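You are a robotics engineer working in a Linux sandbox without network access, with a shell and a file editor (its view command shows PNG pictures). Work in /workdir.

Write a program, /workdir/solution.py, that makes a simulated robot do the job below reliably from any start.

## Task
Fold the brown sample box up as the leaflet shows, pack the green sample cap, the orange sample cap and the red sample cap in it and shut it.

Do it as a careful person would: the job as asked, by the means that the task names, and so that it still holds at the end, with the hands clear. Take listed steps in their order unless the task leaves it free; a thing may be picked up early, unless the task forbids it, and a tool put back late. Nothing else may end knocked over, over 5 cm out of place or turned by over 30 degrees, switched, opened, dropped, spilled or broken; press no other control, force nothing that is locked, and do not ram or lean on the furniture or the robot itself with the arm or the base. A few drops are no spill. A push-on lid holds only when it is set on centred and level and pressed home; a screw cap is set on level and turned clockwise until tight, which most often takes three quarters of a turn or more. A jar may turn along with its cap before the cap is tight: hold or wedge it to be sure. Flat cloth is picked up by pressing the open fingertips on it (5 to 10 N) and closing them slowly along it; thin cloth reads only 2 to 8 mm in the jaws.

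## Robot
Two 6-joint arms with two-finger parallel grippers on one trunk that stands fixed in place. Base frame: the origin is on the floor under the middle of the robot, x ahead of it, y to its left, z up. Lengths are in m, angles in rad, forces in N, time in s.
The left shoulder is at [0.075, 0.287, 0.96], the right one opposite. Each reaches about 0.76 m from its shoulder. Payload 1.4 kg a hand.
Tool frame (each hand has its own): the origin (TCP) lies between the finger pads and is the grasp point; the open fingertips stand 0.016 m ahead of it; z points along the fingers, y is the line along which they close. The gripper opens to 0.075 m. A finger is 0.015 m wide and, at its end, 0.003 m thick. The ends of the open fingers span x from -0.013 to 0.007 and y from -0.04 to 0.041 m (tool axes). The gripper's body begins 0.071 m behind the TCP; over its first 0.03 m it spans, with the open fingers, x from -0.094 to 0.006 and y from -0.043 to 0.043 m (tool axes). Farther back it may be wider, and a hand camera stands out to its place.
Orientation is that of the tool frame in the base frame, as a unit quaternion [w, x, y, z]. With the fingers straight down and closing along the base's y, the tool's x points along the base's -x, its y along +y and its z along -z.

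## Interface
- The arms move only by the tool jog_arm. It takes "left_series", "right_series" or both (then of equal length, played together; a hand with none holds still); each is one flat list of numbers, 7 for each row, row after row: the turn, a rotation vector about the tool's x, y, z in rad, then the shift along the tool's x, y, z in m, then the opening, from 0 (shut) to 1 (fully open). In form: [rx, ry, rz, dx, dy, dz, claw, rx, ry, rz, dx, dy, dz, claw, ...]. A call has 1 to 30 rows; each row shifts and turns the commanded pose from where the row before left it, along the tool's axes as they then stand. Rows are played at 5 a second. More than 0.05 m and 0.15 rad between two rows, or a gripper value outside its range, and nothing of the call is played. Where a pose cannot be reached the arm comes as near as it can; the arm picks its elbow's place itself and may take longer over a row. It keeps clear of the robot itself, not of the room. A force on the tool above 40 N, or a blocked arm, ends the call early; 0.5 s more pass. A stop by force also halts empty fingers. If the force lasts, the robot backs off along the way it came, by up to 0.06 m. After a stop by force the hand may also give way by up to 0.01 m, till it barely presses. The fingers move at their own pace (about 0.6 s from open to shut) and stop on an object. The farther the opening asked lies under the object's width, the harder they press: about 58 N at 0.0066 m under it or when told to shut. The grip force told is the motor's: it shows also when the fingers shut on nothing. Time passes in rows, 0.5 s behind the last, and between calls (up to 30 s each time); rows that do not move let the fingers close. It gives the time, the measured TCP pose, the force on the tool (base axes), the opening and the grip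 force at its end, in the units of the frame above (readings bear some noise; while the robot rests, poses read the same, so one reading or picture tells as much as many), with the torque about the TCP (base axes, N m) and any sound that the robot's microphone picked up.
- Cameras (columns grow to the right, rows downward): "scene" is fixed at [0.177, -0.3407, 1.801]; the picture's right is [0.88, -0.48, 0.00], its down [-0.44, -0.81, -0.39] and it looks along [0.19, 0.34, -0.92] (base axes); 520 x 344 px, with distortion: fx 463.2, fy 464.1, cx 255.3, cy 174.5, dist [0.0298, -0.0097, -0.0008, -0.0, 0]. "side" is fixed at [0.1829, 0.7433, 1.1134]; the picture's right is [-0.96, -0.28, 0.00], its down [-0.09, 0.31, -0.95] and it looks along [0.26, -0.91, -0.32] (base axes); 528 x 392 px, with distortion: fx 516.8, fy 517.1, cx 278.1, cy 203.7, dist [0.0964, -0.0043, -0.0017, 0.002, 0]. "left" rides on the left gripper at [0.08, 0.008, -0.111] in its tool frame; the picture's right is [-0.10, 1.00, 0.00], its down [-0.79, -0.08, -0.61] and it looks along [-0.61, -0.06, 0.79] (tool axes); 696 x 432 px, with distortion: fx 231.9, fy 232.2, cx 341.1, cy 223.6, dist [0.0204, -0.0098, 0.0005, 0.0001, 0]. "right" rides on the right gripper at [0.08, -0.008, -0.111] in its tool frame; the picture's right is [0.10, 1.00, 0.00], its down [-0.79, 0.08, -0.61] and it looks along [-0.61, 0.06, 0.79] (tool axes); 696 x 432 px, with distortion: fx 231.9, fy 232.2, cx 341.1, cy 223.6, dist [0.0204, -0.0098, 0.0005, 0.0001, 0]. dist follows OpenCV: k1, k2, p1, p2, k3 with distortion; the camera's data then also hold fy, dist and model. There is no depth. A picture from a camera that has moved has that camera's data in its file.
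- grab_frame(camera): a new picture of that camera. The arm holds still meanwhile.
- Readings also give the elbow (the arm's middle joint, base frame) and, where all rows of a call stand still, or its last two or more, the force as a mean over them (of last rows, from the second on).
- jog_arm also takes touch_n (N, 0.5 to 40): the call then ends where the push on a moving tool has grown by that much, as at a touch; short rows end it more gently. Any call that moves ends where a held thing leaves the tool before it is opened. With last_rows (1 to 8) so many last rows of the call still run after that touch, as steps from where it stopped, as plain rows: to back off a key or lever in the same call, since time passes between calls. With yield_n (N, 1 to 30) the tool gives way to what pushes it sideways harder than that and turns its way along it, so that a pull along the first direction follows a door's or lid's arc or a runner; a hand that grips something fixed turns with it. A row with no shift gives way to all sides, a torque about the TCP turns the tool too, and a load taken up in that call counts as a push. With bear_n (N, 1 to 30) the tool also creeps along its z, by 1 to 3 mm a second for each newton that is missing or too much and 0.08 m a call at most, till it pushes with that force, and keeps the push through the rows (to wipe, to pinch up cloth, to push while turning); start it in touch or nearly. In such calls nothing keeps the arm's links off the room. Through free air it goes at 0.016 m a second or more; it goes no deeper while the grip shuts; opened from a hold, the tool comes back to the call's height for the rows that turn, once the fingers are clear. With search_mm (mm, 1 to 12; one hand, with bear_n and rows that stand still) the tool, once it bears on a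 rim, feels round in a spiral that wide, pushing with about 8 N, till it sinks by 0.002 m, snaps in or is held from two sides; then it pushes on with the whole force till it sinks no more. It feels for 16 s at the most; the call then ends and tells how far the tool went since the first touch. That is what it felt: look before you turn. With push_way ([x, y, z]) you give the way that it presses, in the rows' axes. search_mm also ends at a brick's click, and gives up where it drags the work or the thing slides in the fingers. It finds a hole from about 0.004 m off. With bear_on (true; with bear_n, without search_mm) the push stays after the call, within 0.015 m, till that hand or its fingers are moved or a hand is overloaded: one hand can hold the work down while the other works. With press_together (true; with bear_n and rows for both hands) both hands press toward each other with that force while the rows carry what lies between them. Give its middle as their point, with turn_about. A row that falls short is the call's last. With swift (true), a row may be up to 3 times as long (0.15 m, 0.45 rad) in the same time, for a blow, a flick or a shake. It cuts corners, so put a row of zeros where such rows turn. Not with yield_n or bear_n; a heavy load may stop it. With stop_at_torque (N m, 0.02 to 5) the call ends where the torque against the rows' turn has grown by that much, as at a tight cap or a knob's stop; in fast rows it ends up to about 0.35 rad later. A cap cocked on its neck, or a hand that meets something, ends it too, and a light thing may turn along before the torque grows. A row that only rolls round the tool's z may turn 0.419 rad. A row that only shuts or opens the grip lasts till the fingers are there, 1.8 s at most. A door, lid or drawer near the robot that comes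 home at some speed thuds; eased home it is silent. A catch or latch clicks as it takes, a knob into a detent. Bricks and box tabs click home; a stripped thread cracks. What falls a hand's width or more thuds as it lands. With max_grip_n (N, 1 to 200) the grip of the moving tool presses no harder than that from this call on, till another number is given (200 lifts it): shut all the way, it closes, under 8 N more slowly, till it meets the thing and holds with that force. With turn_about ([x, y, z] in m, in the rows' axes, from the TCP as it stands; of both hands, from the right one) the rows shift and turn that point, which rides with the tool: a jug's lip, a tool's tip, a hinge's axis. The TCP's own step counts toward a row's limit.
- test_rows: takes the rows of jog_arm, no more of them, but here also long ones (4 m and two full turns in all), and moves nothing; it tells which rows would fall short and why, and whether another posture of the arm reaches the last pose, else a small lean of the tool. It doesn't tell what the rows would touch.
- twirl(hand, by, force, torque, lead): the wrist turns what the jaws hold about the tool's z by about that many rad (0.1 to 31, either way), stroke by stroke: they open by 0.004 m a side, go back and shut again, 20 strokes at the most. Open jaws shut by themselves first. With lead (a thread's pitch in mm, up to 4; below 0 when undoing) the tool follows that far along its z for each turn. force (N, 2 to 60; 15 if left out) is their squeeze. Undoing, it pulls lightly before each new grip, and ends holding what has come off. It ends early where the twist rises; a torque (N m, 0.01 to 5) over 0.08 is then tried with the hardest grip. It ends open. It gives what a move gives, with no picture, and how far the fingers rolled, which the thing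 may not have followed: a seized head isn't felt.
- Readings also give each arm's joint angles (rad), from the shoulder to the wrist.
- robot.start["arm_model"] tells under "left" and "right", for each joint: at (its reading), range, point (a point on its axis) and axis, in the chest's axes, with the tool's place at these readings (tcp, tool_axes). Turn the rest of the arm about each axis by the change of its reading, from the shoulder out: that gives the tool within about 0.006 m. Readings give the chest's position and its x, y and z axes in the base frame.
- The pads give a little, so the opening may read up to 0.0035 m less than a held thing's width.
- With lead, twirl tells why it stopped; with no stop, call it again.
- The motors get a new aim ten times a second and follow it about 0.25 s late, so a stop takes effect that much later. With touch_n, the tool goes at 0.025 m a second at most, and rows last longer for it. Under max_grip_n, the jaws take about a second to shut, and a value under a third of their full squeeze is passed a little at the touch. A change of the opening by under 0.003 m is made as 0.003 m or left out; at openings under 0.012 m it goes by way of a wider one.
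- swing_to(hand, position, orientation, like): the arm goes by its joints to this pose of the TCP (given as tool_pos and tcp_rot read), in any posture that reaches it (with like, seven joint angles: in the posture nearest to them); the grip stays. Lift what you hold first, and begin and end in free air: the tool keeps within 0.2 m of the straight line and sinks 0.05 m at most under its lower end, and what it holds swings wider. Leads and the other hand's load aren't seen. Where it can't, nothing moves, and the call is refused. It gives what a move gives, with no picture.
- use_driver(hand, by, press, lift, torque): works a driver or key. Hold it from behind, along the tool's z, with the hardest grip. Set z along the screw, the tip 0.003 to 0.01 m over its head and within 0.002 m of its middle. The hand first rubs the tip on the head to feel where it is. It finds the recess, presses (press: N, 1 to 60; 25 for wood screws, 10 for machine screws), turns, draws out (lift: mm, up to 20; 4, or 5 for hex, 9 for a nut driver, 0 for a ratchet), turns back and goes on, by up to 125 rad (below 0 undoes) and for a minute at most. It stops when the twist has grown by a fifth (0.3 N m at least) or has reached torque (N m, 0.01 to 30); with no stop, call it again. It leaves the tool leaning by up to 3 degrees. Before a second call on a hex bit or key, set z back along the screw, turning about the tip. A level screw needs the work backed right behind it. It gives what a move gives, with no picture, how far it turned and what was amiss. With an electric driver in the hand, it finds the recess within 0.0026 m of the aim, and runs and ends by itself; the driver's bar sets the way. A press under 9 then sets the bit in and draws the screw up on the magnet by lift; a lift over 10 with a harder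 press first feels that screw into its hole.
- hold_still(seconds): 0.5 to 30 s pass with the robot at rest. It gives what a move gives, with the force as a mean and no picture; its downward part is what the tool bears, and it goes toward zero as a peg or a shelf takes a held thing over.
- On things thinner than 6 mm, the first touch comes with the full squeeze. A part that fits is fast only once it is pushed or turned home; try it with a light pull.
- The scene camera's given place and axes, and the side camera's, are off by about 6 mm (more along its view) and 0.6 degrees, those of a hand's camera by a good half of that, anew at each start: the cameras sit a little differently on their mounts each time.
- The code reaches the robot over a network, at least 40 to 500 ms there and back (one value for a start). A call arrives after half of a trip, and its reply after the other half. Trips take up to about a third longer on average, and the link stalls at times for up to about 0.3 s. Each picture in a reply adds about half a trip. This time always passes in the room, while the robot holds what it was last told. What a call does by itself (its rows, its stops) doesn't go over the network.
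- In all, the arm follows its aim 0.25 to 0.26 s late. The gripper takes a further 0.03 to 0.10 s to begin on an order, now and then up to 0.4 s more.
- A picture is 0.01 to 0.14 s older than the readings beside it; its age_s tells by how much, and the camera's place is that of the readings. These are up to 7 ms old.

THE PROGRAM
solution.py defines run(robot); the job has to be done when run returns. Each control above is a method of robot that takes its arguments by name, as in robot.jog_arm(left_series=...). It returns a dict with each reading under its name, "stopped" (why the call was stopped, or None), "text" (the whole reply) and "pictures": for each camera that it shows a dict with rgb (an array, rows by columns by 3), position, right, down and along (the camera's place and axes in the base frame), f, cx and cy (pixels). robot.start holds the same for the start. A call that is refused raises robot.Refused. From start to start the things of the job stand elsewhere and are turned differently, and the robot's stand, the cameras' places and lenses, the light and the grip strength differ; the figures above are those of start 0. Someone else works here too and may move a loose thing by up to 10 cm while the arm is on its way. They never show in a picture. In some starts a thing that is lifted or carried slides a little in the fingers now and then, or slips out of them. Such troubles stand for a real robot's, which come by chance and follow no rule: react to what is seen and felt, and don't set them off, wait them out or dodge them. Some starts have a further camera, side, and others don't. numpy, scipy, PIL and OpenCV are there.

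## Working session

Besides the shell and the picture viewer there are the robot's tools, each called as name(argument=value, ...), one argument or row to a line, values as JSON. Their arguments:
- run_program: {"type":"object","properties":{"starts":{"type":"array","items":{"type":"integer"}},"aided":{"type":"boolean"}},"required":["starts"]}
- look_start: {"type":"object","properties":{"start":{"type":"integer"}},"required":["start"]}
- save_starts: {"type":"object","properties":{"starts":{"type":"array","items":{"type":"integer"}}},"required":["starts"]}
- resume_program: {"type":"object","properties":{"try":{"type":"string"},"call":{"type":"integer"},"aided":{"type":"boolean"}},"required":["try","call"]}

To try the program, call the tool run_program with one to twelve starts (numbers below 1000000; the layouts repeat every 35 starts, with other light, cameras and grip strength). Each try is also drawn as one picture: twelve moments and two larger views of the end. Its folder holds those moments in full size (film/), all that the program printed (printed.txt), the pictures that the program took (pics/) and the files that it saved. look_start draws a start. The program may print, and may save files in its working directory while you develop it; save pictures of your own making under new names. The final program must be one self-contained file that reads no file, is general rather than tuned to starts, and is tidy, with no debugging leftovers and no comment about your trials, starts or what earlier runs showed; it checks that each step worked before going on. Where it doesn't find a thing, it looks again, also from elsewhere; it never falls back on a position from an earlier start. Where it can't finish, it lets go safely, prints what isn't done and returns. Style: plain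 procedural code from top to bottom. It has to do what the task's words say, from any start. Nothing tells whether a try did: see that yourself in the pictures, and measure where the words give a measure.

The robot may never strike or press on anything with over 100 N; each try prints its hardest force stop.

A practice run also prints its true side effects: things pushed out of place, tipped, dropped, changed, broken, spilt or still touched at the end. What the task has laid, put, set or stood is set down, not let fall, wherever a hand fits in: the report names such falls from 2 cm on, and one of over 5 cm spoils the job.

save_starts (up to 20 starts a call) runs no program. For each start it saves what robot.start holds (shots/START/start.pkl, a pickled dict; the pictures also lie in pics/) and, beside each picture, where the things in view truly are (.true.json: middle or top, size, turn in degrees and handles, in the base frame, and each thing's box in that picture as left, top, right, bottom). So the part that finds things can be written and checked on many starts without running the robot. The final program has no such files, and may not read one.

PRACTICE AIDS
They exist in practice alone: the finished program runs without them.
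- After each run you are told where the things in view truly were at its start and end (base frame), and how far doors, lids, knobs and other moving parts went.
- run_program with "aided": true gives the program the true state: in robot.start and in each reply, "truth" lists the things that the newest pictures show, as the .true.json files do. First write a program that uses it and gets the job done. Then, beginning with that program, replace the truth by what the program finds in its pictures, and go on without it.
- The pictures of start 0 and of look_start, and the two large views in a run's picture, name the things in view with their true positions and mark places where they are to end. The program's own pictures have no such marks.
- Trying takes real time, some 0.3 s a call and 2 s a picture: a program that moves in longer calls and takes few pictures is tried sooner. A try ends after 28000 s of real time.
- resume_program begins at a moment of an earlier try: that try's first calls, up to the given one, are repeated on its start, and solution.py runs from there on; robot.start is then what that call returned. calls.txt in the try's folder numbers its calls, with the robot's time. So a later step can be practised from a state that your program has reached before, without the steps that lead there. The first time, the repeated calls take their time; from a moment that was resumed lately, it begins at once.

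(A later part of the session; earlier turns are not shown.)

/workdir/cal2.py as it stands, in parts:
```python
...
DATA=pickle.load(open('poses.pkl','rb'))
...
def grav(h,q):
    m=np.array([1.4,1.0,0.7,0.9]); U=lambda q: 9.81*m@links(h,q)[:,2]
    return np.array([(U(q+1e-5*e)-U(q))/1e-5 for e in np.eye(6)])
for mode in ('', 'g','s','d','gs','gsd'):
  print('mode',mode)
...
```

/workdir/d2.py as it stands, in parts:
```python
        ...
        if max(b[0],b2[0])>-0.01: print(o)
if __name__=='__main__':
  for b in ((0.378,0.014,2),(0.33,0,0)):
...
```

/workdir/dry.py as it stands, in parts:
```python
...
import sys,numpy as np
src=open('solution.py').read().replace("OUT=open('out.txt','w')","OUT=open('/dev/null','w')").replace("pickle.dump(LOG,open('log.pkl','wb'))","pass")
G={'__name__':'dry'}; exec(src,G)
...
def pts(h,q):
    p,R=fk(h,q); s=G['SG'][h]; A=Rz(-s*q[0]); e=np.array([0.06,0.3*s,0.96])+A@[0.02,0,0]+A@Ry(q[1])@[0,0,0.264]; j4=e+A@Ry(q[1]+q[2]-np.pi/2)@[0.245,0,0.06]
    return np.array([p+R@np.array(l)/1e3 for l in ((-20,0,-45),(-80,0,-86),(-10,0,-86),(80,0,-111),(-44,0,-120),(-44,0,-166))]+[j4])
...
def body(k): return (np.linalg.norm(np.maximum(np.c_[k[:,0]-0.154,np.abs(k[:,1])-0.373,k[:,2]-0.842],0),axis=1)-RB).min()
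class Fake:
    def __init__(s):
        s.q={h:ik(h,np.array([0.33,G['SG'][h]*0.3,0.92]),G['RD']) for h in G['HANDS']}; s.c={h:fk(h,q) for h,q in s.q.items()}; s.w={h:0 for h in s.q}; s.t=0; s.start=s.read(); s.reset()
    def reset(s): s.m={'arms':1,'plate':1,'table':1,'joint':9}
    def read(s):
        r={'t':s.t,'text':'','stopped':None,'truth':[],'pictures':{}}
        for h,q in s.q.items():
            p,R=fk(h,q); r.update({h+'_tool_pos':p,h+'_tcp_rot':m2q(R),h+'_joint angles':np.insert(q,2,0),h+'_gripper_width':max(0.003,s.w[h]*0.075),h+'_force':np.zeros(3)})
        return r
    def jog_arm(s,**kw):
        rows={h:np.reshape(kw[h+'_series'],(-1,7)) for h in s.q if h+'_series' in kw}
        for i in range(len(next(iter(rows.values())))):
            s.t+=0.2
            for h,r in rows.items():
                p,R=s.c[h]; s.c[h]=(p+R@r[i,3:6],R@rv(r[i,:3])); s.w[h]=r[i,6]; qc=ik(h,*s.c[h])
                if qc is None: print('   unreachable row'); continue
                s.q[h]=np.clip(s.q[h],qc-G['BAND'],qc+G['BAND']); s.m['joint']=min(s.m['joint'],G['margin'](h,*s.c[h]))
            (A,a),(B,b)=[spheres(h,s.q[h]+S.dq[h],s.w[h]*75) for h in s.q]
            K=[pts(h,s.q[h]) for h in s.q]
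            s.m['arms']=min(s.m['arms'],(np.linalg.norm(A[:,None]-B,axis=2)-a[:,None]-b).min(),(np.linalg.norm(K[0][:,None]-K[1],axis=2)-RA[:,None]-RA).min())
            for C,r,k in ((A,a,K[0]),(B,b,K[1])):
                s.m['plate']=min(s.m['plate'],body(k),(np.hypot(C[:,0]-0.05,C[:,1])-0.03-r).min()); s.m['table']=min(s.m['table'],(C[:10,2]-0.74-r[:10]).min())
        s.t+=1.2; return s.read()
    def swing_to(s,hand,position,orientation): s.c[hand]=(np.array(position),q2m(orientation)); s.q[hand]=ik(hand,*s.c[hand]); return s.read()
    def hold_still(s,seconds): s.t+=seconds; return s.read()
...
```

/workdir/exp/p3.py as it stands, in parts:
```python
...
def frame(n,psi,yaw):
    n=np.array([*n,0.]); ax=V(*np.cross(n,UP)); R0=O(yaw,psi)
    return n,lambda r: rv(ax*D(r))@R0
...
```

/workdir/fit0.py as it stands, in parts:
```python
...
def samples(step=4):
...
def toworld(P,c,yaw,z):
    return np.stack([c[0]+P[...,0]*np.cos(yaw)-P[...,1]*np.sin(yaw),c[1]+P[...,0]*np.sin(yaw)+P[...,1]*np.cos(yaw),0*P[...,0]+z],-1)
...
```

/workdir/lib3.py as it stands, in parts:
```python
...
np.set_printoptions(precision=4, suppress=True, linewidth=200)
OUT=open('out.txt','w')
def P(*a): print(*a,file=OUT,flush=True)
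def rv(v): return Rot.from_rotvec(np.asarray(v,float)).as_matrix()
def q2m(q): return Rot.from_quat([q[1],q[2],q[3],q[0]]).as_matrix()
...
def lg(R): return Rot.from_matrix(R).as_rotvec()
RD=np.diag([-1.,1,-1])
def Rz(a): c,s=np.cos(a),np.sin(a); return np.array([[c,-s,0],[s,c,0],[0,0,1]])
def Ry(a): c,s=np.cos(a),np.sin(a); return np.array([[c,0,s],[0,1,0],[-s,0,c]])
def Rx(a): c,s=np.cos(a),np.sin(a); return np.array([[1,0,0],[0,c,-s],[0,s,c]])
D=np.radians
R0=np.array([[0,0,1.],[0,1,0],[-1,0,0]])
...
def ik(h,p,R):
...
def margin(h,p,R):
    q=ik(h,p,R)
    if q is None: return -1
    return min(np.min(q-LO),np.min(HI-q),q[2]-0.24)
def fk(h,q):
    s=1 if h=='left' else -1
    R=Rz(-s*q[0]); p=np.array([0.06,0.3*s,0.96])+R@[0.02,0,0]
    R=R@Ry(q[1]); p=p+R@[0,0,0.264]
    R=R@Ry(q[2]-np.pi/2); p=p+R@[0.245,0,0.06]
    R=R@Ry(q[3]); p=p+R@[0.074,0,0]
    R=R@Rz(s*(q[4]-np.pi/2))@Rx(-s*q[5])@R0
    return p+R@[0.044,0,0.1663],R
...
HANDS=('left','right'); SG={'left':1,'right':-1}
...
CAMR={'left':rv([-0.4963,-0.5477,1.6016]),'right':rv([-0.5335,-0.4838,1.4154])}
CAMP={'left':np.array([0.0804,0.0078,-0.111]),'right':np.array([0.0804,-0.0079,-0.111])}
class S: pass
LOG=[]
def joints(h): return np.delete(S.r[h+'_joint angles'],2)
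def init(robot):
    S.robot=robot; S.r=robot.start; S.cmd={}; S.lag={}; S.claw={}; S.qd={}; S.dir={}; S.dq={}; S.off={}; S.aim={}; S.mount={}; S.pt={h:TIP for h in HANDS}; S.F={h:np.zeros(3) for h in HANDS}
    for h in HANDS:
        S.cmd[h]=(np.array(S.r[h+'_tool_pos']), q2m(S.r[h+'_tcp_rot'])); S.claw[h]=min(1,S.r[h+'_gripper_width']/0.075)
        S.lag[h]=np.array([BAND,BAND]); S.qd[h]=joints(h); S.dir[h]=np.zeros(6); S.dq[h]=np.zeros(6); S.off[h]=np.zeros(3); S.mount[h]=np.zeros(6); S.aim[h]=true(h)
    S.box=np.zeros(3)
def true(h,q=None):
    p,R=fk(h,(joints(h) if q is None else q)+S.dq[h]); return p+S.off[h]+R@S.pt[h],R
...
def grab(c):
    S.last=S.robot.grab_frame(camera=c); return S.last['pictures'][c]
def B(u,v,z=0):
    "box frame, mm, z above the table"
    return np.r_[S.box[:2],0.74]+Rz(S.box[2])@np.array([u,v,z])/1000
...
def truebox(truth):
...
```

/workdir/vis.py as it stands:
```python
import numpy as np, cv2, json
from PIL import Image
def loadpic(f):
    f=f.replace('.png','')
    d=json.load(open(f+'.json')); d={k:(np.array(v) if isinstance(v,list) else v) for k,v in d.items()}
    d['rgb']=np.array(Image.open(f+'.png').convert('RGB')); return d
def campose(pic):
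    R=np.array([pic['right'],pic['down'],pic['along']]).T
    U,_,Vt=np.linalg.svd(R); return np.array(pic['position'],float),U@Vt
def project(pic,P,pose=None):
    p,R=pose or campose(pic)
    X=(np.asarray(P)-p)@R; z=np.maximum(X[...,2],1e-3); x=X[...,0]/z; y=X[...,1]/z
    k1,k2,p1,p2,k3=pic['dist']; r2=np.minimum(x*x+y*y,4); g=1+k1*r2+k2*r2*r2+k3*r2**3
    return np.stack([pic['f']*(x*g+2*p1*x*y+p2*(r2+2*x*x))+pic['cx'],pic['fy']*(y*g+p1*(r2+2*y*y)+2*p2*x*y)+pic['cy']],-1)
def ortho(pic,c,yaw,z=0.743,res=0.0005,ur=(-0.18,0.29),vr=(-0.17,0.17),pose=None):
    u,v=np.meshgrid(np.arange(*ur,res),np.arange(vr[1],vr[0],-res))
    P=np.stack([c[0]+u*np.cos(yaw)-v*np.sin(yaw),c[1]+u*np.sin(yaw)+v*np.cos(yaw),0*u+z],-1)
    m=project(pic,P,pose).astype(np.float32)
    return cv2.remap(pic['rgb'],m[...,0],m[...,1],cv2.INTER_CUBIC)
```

```bash
cd /workdir && cat > cal3.py <<'E'
exec(open('cal2.py').read().split("for mode in")[0])
def fkx(h,q,x):
    s=1 if h=='left' else -1
    R=rv([x[0],x[1],0])@Rz(-s*q[0]); p=np.array([0.06,0.3*s,0.96])+R@[0.02+x[2],x[3],0]
    R=R@Rx(x[4])@Ry(q[1]); p=p+R@[0,0,0.264+x[5]]
    R=R@Rx(x[6])@Ry(q[2]-np.pi/2); p=p+R@[0.245+x[7],0,0.06]
    R=R@Rx(x[8])@Ry(q[3]); p=p+R@[0.074+x[9],0,0]
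    R=R@Rz(s*(q[4]-np.pi/2))@Rx(-s*q[5])@R0
    return p+R@[0.044+x[10],x[11],0.1663],R
BL=D([0.14,0.09,0.08,0.16,0.14,0.25])
for mode in ('','b','l','t','k','blt','bltk'):
  print('mode',mode)
  for st,h,E in DATA:
    for e in E: e['g']=-grav(h,e['q']); e['d']=np.clip((e['qc']-e['q'])/D([.3,1,.8,.8,.6,.6]),-1,1)
    qm=np.mean([e['q'] for e in E],0); M=np.array([k in mode for k in 'bbllttltltlll'.replace('tt','t')[:12]])
    def res(x):
        o=[]
        for e in E:
            q=e['q']+x[:6]+x[15:21]*(e['q']-qm)*('k' in mode)-BL*e['d']+D([0,.03,0,.7,.7,.3])*e['g']
            p,R=fkx(h,q,x[21:]*M); pc,Rc=p+R@(CAMP[h]+x[6:9])+x[12:15],R@rv(x[9:12])@CAMR[h]
            w=lg(e['pose'][1]@Rc.T); o.append(np.r_[(e['pose'][0]-pc+np.cross(w,p-pc))*1e3,np.degrees(w)*4])
        return np.array(o)
    sig=np.r_[[0.03]*6,[0.003]*3,[0.005]*3,[0.005]*3,[.02]*6,.01,.01,.003,.003,.01,.003,.01,.003,.01,.003,.003,.003]
    x=least_squares(lambda x: np.r_[res(x).ravel(),x/sig],np.zeros(33),x_scale=sig).x
    print(st,h[0],np.round(np.sqrt((res(x)**2).mean(0))/[1,1,1,4,4,4],2),'mnt',np.round(x[6:9]*1e3,1),'base',np.round(x[12:15]*1e3,1),np.round(x[21:][M]*1e3,1),np.round(x[15:21]*100,1) if 'k' in mode else '')
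E
python cal3.py
```

```text
mode 
0 l [0.74 1.24 1.2  0.22 0.19 0.22] mnt [-2.4  1.3 -0.7] base [-2.9  3.8  1.3] [] 
0 r [0.87 1.52 1.44 0.3  0.22 0.25] mnt [ 1.2 -2.5  1.4] base [-15.    1.4   1.7] [] 
17 l [0.88 0.77 0.76 0.16 0.16 0.14] mnt [ 0.7 -1.6  1. ] base [ 5.9 -2.7 -0.2] [] 
17 r [0.77 0.86 0.67 0.24 0.19 0.18] mnt [-1.6 -1.3  2.2] base [ 1.3 -0.6 -1.9] [] 
5 l [0.66 0.79 0.79 0.22 0.24 0.22] mnt [ 0.8 -1.2  3. ] base [-5.1 -0.8  3.1] [] 
5 r [1.13 0.98 1.09 0.26 0.21 0.21] mnt [ 0.5  1.9 -1.5] base [-14.9  -1.2   4.4] [] 
mode b
0 l [0.58 0.95 0.57 0.16 0.14 0.13] mnt [-2.4  1.7 -0.9] base [-3.7  3.6  1.1] [  4.6 -20.1] 
0 r [0.72 1.01 0.68 0.18 0.16 0.14] mnt [ 1.6 -3.3  1.3] base [-15.8   0.6   2. ] [ -6.8 -23.3] 
17 l [0.84 0.64 0.63 0.16 0.14 0.15] mnt [ 0.7 -1.3  1.2] base [ 5.9 -2.9 -0.3] [ 4.2 -7.3] 
17 r [0.78 0.86 0.69 0.24 0.18 0.17] mnt [-1.6 -1.4  2.3] base [ 1.2 -0.7 -1.7] [-1.9 -2.9] 
5 l [0.69 0.66 0.53 0.21 0.23 0.2 ] mnt [ 0.7 -1.   2.9] base [-5.5 -1.   2.8] [ 3.7 -9.8] 
5 r [1.08 0.84 0.89 0.19 0.19 0.19] mnt [ 0.7  1.5 -1.8] base [-15.5  -1.4   4.5] [ -1.3 -15.2] 
mode l
0 l [0.62 1.09 1.12 0.22 0.19 0.22] mnt [-1.3  0.8 -1.1] base [ 0.   2.9 -0.4] [-3.7 -1.7 -0.3 -1.3 -0.9 -1.2  0.7] 
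0 r [0.85 0.99 1.4  0.3  0.21 0.25] mnt [-0.3 -1.2 -2. ] base [-10.2   3.3   2.8] [-4.2  2.7 -2.  -2.   3.5  0.7 -1.6] 
17 l [0.82 0.63 0.73 0.16 0.16 0.14] mnt [ 0.2 -0.8  1.2] base [ 7.9 -2.9 -1.7] [-2.3 -1.6  0.4 -0.7 -1.2  0.4 -0.8] 
17 r [0.61 0.78 0.63 0.24 0.18 0.18] mnt [-0.9 -0.8  0.9] base [ 3.4  1.7 -2.2] [-1.2 -0.8 -0.4 -1.9  1.8 -1.  -0.6] 
5 l [0.63 0.74 0.75 0.22 0.24 0.22] mnt [ 0.4 -0.5  2.2] base [-3.5 -1.8  3.1] [-3.1 -0.4  0.3  0.2  1.1  0.3 -0.7] 
5 r [1.07 0.85 0.94 0.26 0.2  0.21] mnt [ 0.   0.9 -2.9] base [-11.7  -0.1   4. ] [-0.2  2.5 -1.7 -3.   0.6 -0.   0.8] 
mode t
0 l [0.65 1.   1.22 0.23 0.17 0.12] mnt [-2.4  1.4 -0.9] base [-2.1  4.6  1.4] [16.8 -3.3 -1.6] 
0 r [0.71 1.11 1.49 0.3  0.21 0.15] mnt [ 1.5 -2.7  1.6] base [-14.6   0.3   1.8] [-23.6   4.    3.1] 
17 l [0.83 0.63 0.77 0.17 0.16 0.13] mnt [ 0.6 -1.4  0.9] base [ 6.5 -1.9 -0. ] [ 7.8 -4.1  0.5] 
17 r [0.72 0.88 0.68 0.24 0.18 0.16] mnt [-1.6 -1.3  2.2] base [ 0.7  0.4 -2. ] [-2.3 -2.4 -4.7] 
5 l [0.72 0.69 0.79 0.22 0.23 0.19] mnt [ 0.7 -1.2  2.9] base [-5.2 -0.6  3. ] [ 8.1 -1.2  0.7] 
5 r [1.08 0.91 1.1  0.26 0.2  0.2 ] mnt [ 0.6  1.8 -1.4] base [-14.7  -1.3   4.4] [-9.9  0.5  3.3] 
mode k
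0 l [0.67 1.1  1.15 0.21 0.17 0.21] mnt [-2.6  1.4 -2. ] base [-4.4  4.8  0.1] [] [-1.1  0.1  0.1  0.3  0.6  0.1]
0 r [0.82 1.31 1.36 0.32 0.23 0.26] mnt [ 0.8 -2.4  0.6] base [-15.6   1.1   0.6] [] [-0.8  0.2 -0.1  0.2 -0.2  0.1]
17 l [0.87 0.68 0.73 0.16 0.16 0.16] mnt [ 0.6 -1.6  0.9] base [ 4.9 -2.  -1.1] [] [-0.8  0.2  0.2 -0.  -0.1 -0. ]
17 r [0.64 0.82 0.61 0.21 0.19 0.2 ] mnt [-1.8 -1.4  2.6] base [ 0.6 -0.9 -1.5] [] [-0.8 -0.5 -0.4 -0.6 -0.7  0.1]
5 l [0.65 0.72 0.76 0.2  0.21 0.22] mnt [ 0.9 -1.1  2.7] base [-7.2  0.2  2.9] [] [-1.   0.4  0.6  0.3  0.1 -0. ]
5 r [1.11 0.85 0.99 0.27 0.21 0.21] mnt [ 0.2  2.  -2.2] base [-15.7  -1.7   5. ] [] [-0.7 -0.5 -0.3 -0.  -0.   0.1]
mode blt
0 l [0.45 0.79 0.49 0.16 0.14 0.13] mnt [-1.2  0.9 -1.1] base [-1.2  2.6 -0.2] [  5.3 -16.9  -3.    0.5   5.1  -0.4  -2.8  -1.1  -1.3  -0.9  -1.3   0.9] 
0 r [0.61 0.64 0.53 0.18 0.16 0.14] mnt [ 0.5 -1.8 -1.1] base [-12.1   2.3   1.2] [ -8.  -20.1  -1.4   0.7  -4.2  -0.9   2.9  -3.2  -0.    2.7   0.4  -1.8] 
17 l [0.74 0.48 0.6  0.17 0.14 0.14] mnt [ 0.3 -0.6  1.7] base [ 7.5 -2.8 -1.6] [ 5.1 -5.2 -2.1 -0.1  2.6  0.3 -3.1 -0.3 -0.2 -1.7  0.2 -0.7] 
17 r [0.61 0.78 0.66 0.24 0.17 0.15] mnt [-0.9 -0.9  1. ] base [ 3.4  2.1 -2.4] [-3.  -0.9 -1.6  0.2  0.2 -0.2 -1.6 -1.9 -4.9  1.5 -1.  -0.7] 
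5 l [0.67 0.64 0.52 0.21 0.23 0.19] mnt [ 0.4 -0.4  2.2] base [-4.3 -2.1  3. ] [ 4.1 -8.2 -2.4  0.1  0.8  0.2 -0.4  0.1  1.3  1.   0.3 -0.6] 
5 r [1.05 0.73 0.7  0.2  0.18 0.19] mnt [ 0.2  0.6 -2.7] base [-12.8  -0.3   3.1] [ -3.2 -12.4  -0.    1.8  -1.   -0.9  -0.9  -3.    0.8   0.2   0.    0.8] 
mode bltk
0 l [0.43 0.78 0.49 0.15 0.11 0.11] mnt [-1.2  0.9 -1.5] base [-1.8  2.9 -0.4] [  5.8 -16.2  -2.3   0.5   5.   -1.   -2.9  -1.9  -1.4  -1.3  -1.3   0.9] [-0.2  0.2  0.4  0.4  0.2  0.2]
0 r [0.61 0.65 0.53 0.18 0.15 0.14] mnt [ 0.5 -1.8 -1.4] base [-11.7   2.6   0.8] [ -8.4 -19.3  -0.5   0.6  -4.4  -1.9   3.1  -4.1   0.1   2.5   0.4  -1.8] [ 0.1  0.6  0.5  0.3  0.2 -0. ]
17 l [0.75 0.47 0.59 0.14 0.13 0.15] mnt [ 0.3 -0.7  2. ] base [ 7.1 -2.6 -1.5] [ 5.1 -6.1 -1.5 -0.2  2.  -0.8 -3.2 -1.5 -0.4 -2.2  0.2 -0.7] [-0.2  0.2  0.6  0.1 -0.3  0.1]
17 r [0.59 0.79 0.64 0.2  0.17 0.16] mnt [-0.9 -0.8  2. ] base [ 2.1  1.4 -2.2] [-0.8 -3.  -1.   0.5 -0.4 -0.1 -2.  -2.4 -5.8  1.4 -1.  -0.7] [-0.4 -0.2  0.1 -0.3 -0.7  0.1]
5 l [0.66 0.64 0.53 0.19 0.19 0.19] mnt [ 0.4 -0.4  1.9] base [-4.9 -2.   2.6] [ 4.4 -7.2 -0.5  0.1  0.5 -1.4 -0.2 -2.6  1.3  1.   0.3 -0.6] [-0.3  0.6  1.   0.3  0.1  0. ]
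5 r [1.04 0.73 0.71 0.17 0.17 0.19] mnt [ 0.2  0.6 -2.5] base [-12.6  -0.1   2.9] [ -2.3 -13.    0.5   2.   -1.1  -1.8  -1.3  -4.7   0.7  -0.5   0.    0.8] [ 0.   0.4  0.7  0.4 -0.3  0. ]
```

```bash
cd /workdir
cat > scan.py <<'E'
exec(open('lib3.py').read().replace("open('out.txt','w')","open('/dev/null','w')")); exec(open('exp/p3.py').read())
exec('def pts'+open('dry.py').read().split('def pts')[1].split('class Fake')[0].replace("G['SG']","SG"))
def chk(h,W):
    m=9;b=9;ymax=-9
    for p,R in W:
        p=p-R@[0.005,0,0.016]; m=min(m,margin(h,p,R))
        if m<0: return -1,0,0
        k=pts(h,ik(h,p,R)); b=min(b,body(k)); ymax=max(ymax,(k[:,1]+[.03,.03,.03,.03,.04,.045,.045]).max())
    return np.degrees(m),b,ymax
def foldW(x,y,a,psi,shift,ell=32.5,top=155):
    S.box=np.array([x,y,D(a)]); n,R=frame((0,1),psi,0)
    W=[(B(0,ell+8,20),R(-62))]
    for th in (28,60,90,120,top): W.append((B(0,19*np.cos(D(th))+shift*(th-28)/(top-28),3+19*np.sin(D(th))),R(th-90)))
    return W
if __name__=='__main__':
  for a in (15,0,-15,-30):
    print('hinge dir',a,' rows y, cols x=.30...54: best psi/margin/ymax')
    for y in (0.02,0.06,0.10,0.14,0.18):
        s=f'{y:.2f} '
        for x in np.arange(0.30,0.55,0.04):
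            r=[(chk('left',foldW(x,y,a,psi,70)),psi) for psi in range(0,45,5)]; r=[(min(m,b*1e3-5,15),psi,m,ym) for (m,b,ym),psi in r]; k=max(r,key=lambda e:(e[0],-e[1]))
            s+=f'{k[1]:3d}/{k[0]:3.0f}/{k[3]:.2f}  ' if k[0]>3 else '      -       '
        print(s)
E
python scan.py
```

```text
hinge dir 15  rows y, cols x=.30...54: best psi/margin/ymax
0.02       -             -             -             -             -             -             -       
0.06       -             -             -             -             -             -             -       
0.10       -             -             -             -             -             -             -       
0.14       -             -             -             -        35/  5/0.36   40/ 12/0.35   40/  5/0.35  
0.18       -        20/  8/0.42   25/  9/0.41   30/ 14/0.41   35/ 14/0.40   35/ 15/0.40   40/ 15/0.39  
hinge dir 0  rows y, cols x=.30...54: best psi/margin/ymax
0.02       -             -             -        40/  7/0.28   40/  9/0.27        -             -       
0.06       -             -        35/  5/0.31   35/ 13/0.31   40/ 15/0.31   40/ 15/0.31   40/ 15/0.30  
0.10       -        25/  9/0.35   30/ 15/0.35   30/ 15/0.35   30/ 15/0.35   30/ 15/0.35   35/ 15/0.34  
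0.14  15/  8/0.39   25/ 15/0.39   25/ 15/0.39   25/ 15/0.39   25/ 15/0.39   25/ 15/0.39   30/ 15/0.39  
0.18  10/ 15/0.44   15/ 15/0.43   15/ 15/0.43   15/ 15/0.43   20/ 15/0.43   20/ 15/0.43   25/ 15/0.43  
hinge dir -15  rows y, cols x=.30...54: best psi/margin/ymax
0.02       -        30/ 15/0.29   30/ 15/0.28   30/ 15/0.28   30/ 15/0.28   30/ 15/0.28   35/ 15/0.28  
0.06       -        25/ 15/0.32   25/ 15/0.32   20/ 15/0.31   25/ 15/0.31   25/ 15/0.31   30/ 15/0.32  
0.10  10/  8/0.34   15/ 15/0.35   15/ 15/0.35   15/ 15/0.35   15/ 15/0.35   20/ 15/0.35   20/ 15/0.35  
0.14   5/ 15/0.38   10/ 15/0.38   10/ 15/0.38   10/ 15/0.38   10/ 15/0.38   15/ 15/0.39   20/ 15/0.39  
0.18   0/ 15/0.42    0/ 15/0.41    5/ 15/0.42   10/ 15/0.43   15/ 15/0.43   15/ 15/0.43   20/ 15/0.43  
hinge dir -30  rows y, cols x=.30...54: best psi/margin/ymax
0.02  10/  6/0.24   15/ 15/0.25   15/ 15/0.24   15/ 15/0.24   15/ 15/0.24   25/ 15/0.26   30/ 15/0.27  
0.06   5/ 10/0.27   10/ 15/0.28   10/ 15/0.28   10/ 15/0.28   15/ 15/0.28   25/ 15/0.30   30/ 15/0.31  
0.10   0/ 14/0.30    5/ 15/0.31   10/ 15/0.32   15/ 15/0.32   20/ 15/0.33   25/ 15/0.34   30/ 15/0.34  
0.14   0/ 15/0.34   10/ 15/0.36   15/ 15/0.37   20/ 15/0.37   25/ 15/0.38   30/ 15/0.38   35/ 15/0.39  
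0.18   5/ 11/0.39   15/ 15/0.41   20/ 15/0.42   25/ 15/0.42   30/ 15/0.43   30/ 15/0.43   40/ 15/0.43  
```

```bash
cd /workdir && python - <<'E'
import glob,numpy as np,cv2
from vis import *
O=[]
for s in (1,3,4,14,16,19,21,24,25,30,31,33):
    pic=loadpic(glob.glob(f'shots/{s}/pics/*scene.png')[0])
    X,Y=np.meshgrid(np.arange(0.85,0.1,-0.003),np.arange(0.6,-0.55,-0.003),indexing='ij')
    q=project(pic,np.stack([X,Y,0*X+0.74],-1)).astype(np.float32); o=cv2.remap(pic['rgb'],q[...,0],q[...,1],cv2.INTER_LINEAR)
    for x in np.arange(0.2,0.8,0.1):
        for y in np.arange(-0.5,0.6,0.1): cv2.circle(o,(int(round((0.6-y)/0.003)),int(round((0.85-x)/0.003))),1,(0,0,255) if abs(y)>0.01 and abs(x-0.6)>0.01 else (255,0,0),-1)
    cv2.putText(o,str(s),(3,14),0,0.5,(255,255,0),1); O.append(o)
Image.fromarray(np.vstack([np.hstack(O[i:i+4]) for i in range(0,12,4)])).save('v/m.png')
E
```

```text
(no output)
```

View /workdir/v/m.png

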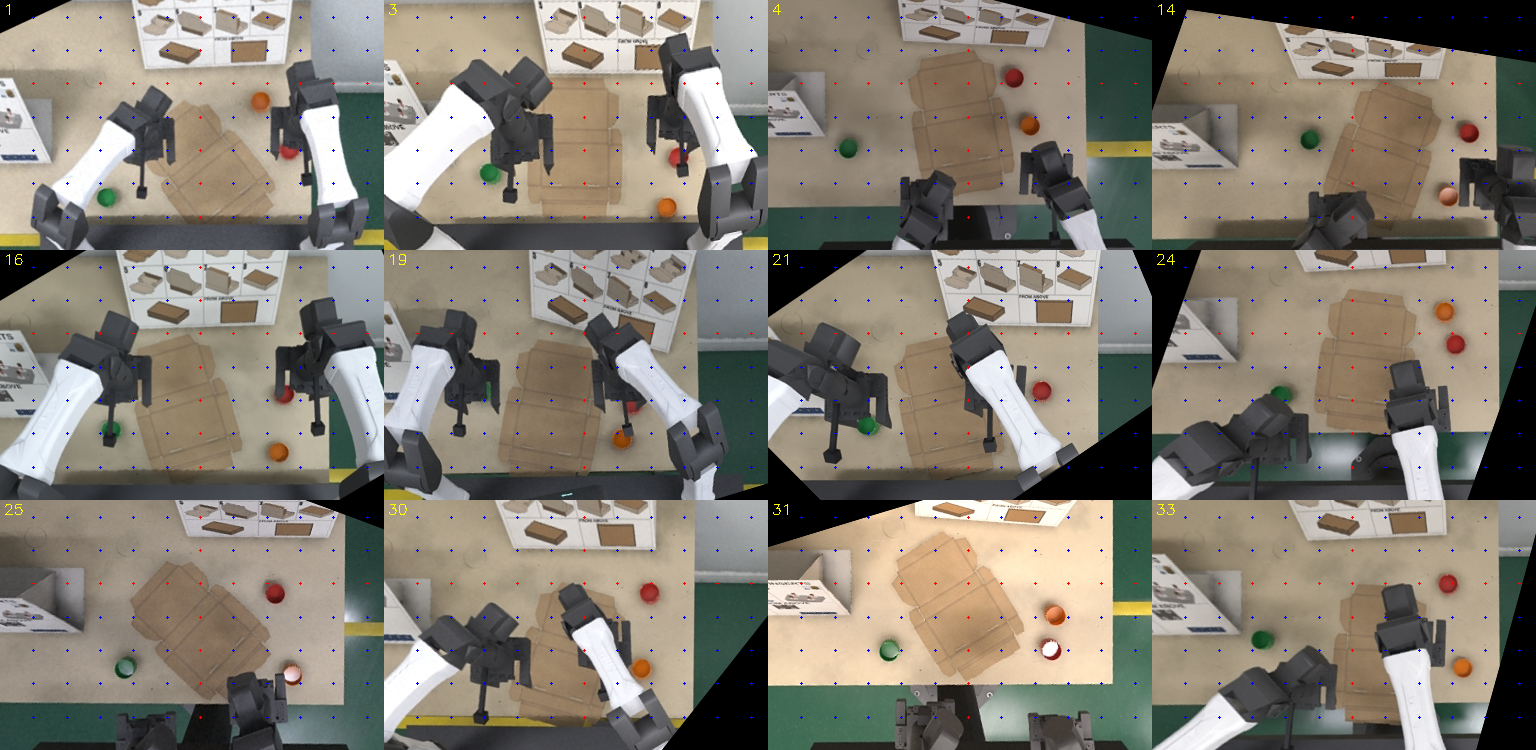

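```bash
cd /workdir
python - <<'E'
exec(open('lib3.py').read().replace("open('out.txt','w')","open('/dev/null','w')"))
import glob
from vis import *
from fit0 import samples,toworld
P_,N_=samples(); E=[];M=[];T0=[]
for s in range(35):
    st=pickle.load(open(f'shots/{s}/start.pkl','rb'))
    T=json.load(open(glob.glob(f'shots/{s}/pics/*scene*.true.json')[0]))['things']; b=truebox(T)
    for h in HANDS:
        q=np.delete(st[h+'_joint angles'],2); p,R=fk(h,q); pt=np.array(st[h+'_tool_pos']); Rt=q2m(st[h+'_tcp_rot'])
        E.append(np.r_[(p-pt)*1e3,np.degrees(lg(R@Rt.T))]); pc,Rc=campose(st['pictures'][h]); M.append(np.r_[Rt.T@(pc-pt)*1e3,lg(Rt.T@Rc),st['pictures'][h]['f']]); T0.append(np.r_[pt,np.degrees(lg(Rt@RD.T))])
    if b is None: continue
    pic=st['pictures']['scene']; I=cv2.GaussianBlur(pic['rgb'].astype(np.float32),(0,0),0.7)+8; o=[]
    for d in (-0.012,0.012):
        a=project(pic,toworld(P_+N_*d,b[:2],b[2],0.743)); c=np.array([map_coordinates(I[...,k],[a[:,1],a[:,0]],order=1) for k in range(3)]).T; c=c[(c[:,0]>1.12*c[:,2])]
        f=np.c_[np.log(c[:,0]/c[:,1]),np.log(c[:,1]/c[:,2]),c.mean(1)]; o.append((np.median(f,0),1.48*np.median(np.abs(f-np.median(f,0)),0)))
    if s%3==1: print(s,'card',o[0][0].round(3),o[0][1].round(3),'table',o[1][0].round(3),o[1][1].round(3))
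E,M,T0=map(np.array,(E,M,T0)); print('fk err',np.abs(E).max(0)); print('mount',M[::2].mean(0),M[::2].std(0),M[1::2].mean(0),M[1::2].std(0),sep='\n'); print(T0[::2].min(0),T0[::2].max(0),T0[1::2].min(0),T0[1::2].max(0),sep='\n')
print({k:(type(v).__name__) for k,v in st['pictures']['left'].items()})
O=[cv2.resize(cv2.imread(glob.glob(f'shots/{s}/pics/*{h}.png')[0])[160:250,250:440],None,fx=2,fy=2,interpolation=cv2.INTER_CUBIC) for s,h in ((1,'left'),(3,'right'),(8,'left'),(31,'right'))]
cv2.imwrite('v/m.png',np.vstack([np.hstack(O),np.hstack([cv2.resize(cv2.imread(glob.glob(f'shots/{s}/pics/*side.png')[0]),(506,380)) for s in (3,16,19)]+[np.zeros((380,2,3),np.uint8)])]))
E
```

```text
1 card [  0.129   0.19  151.548] [ 0.009  0.013 10.598] table [  0.057   0.104 183.402] [ 0.007  0.007 11.83 ]
4 card [  0.163   0.194 114.261] [0.022 0.025 6.26 ] table [  0.091   0.125 131.765] [ 0.016  0.015 12.35 ]
7 card [  0.191   0.268 131.543] [0.008 0.016 3.526] table [  0.116   0.178 158.434] [0.01  0.015 8.468]
10 card [  0.185   0.297 153.584] [0.007 0.012 6.93 ] table [  0.11    0.212 177.562] [ 0.009  0.022 14.56 ]
13 card [  0.165   0.238 135.597] [0.015 0.013 9.165] table [  0.088   0.152 167.113] [0.01  0.013 6.947]
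16 card [  0.11    0.209 130.004] [0.009 0.01  7.663] table [  0.038   0.129 151.037] [ 0.007  0.022 17.241]
19 card [  0.139   0.198 116.52 ] [0.011 0.011 8.738] table [  0.057   0.129 141.497] [ 0.009  0.007 13.52 ]
22 card [  0.195   0.205 110.498] [0.012 0.012 6.535] table [  0.111   0.132 132.653] [0.009 0.013 9.051]
25 card [  0.157   0.169 119.291] [0.011 0.015 7.297] table [  0.072   0.093 143.257] [ 0.015  0.026 18.331]
28 card [  0.168   0.274 125.016] [0.007 0.012 4.508] table [  0.095   0.185 144.983] [ 0.009  0.015 11.152]
31 card [  0.203   0.271 173.744] [ 0.013  0.011 11.37 ] table [  0.126   0.173 206.308] [ 0.016  0.023 18.868]
34 card [  0.168   0.268 131.738] [ 0.02   0.015 11.642] table [  0.092   0.197 152.776] [0.009 0.016 9.043]
fk err [0.5729 0.5515 0.4693 0.1383 0.1948 0.1732]
mount
[  80.3957    7.8163 -111.1151   -0.4963   -0.5477    1.6016  231.9   ]
[0.6171 0.488  0.1654 0.0015 0.0014 0.0012 0.    ]
[  80.3664   -7.9241 -110.356    -0.5335   -0.4838    1.4154  231.9   ]
[0.6374 0.5474 0.1872 0.0013 0.0013 0.0012 0.    ]
[ 0.2562  0.0029  0.9486 -0.9167 -0.8021 -0.6875]
[ 0.359   0.2412  1.0195  0.4584  0.3438 -0.1146]
[ 0.2377 -0.54    0.9497 -1.0313 -0.4584 -0.573 ]
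[ 0.3741 -0.051   1.0225  0.8021  0.3438  0.9167]
{'position': 'ndarray', 'right': 'ndarray', 'down': 'ndarray', 'along': 'ndarray', 'f': 'float', 'cx': 'float', 'cy': 'float', 'fy': 'float', 'dist': 'ndarray', 'model': 'str', 'age_s': 'float', 'rgb': 'ndarray'}
```

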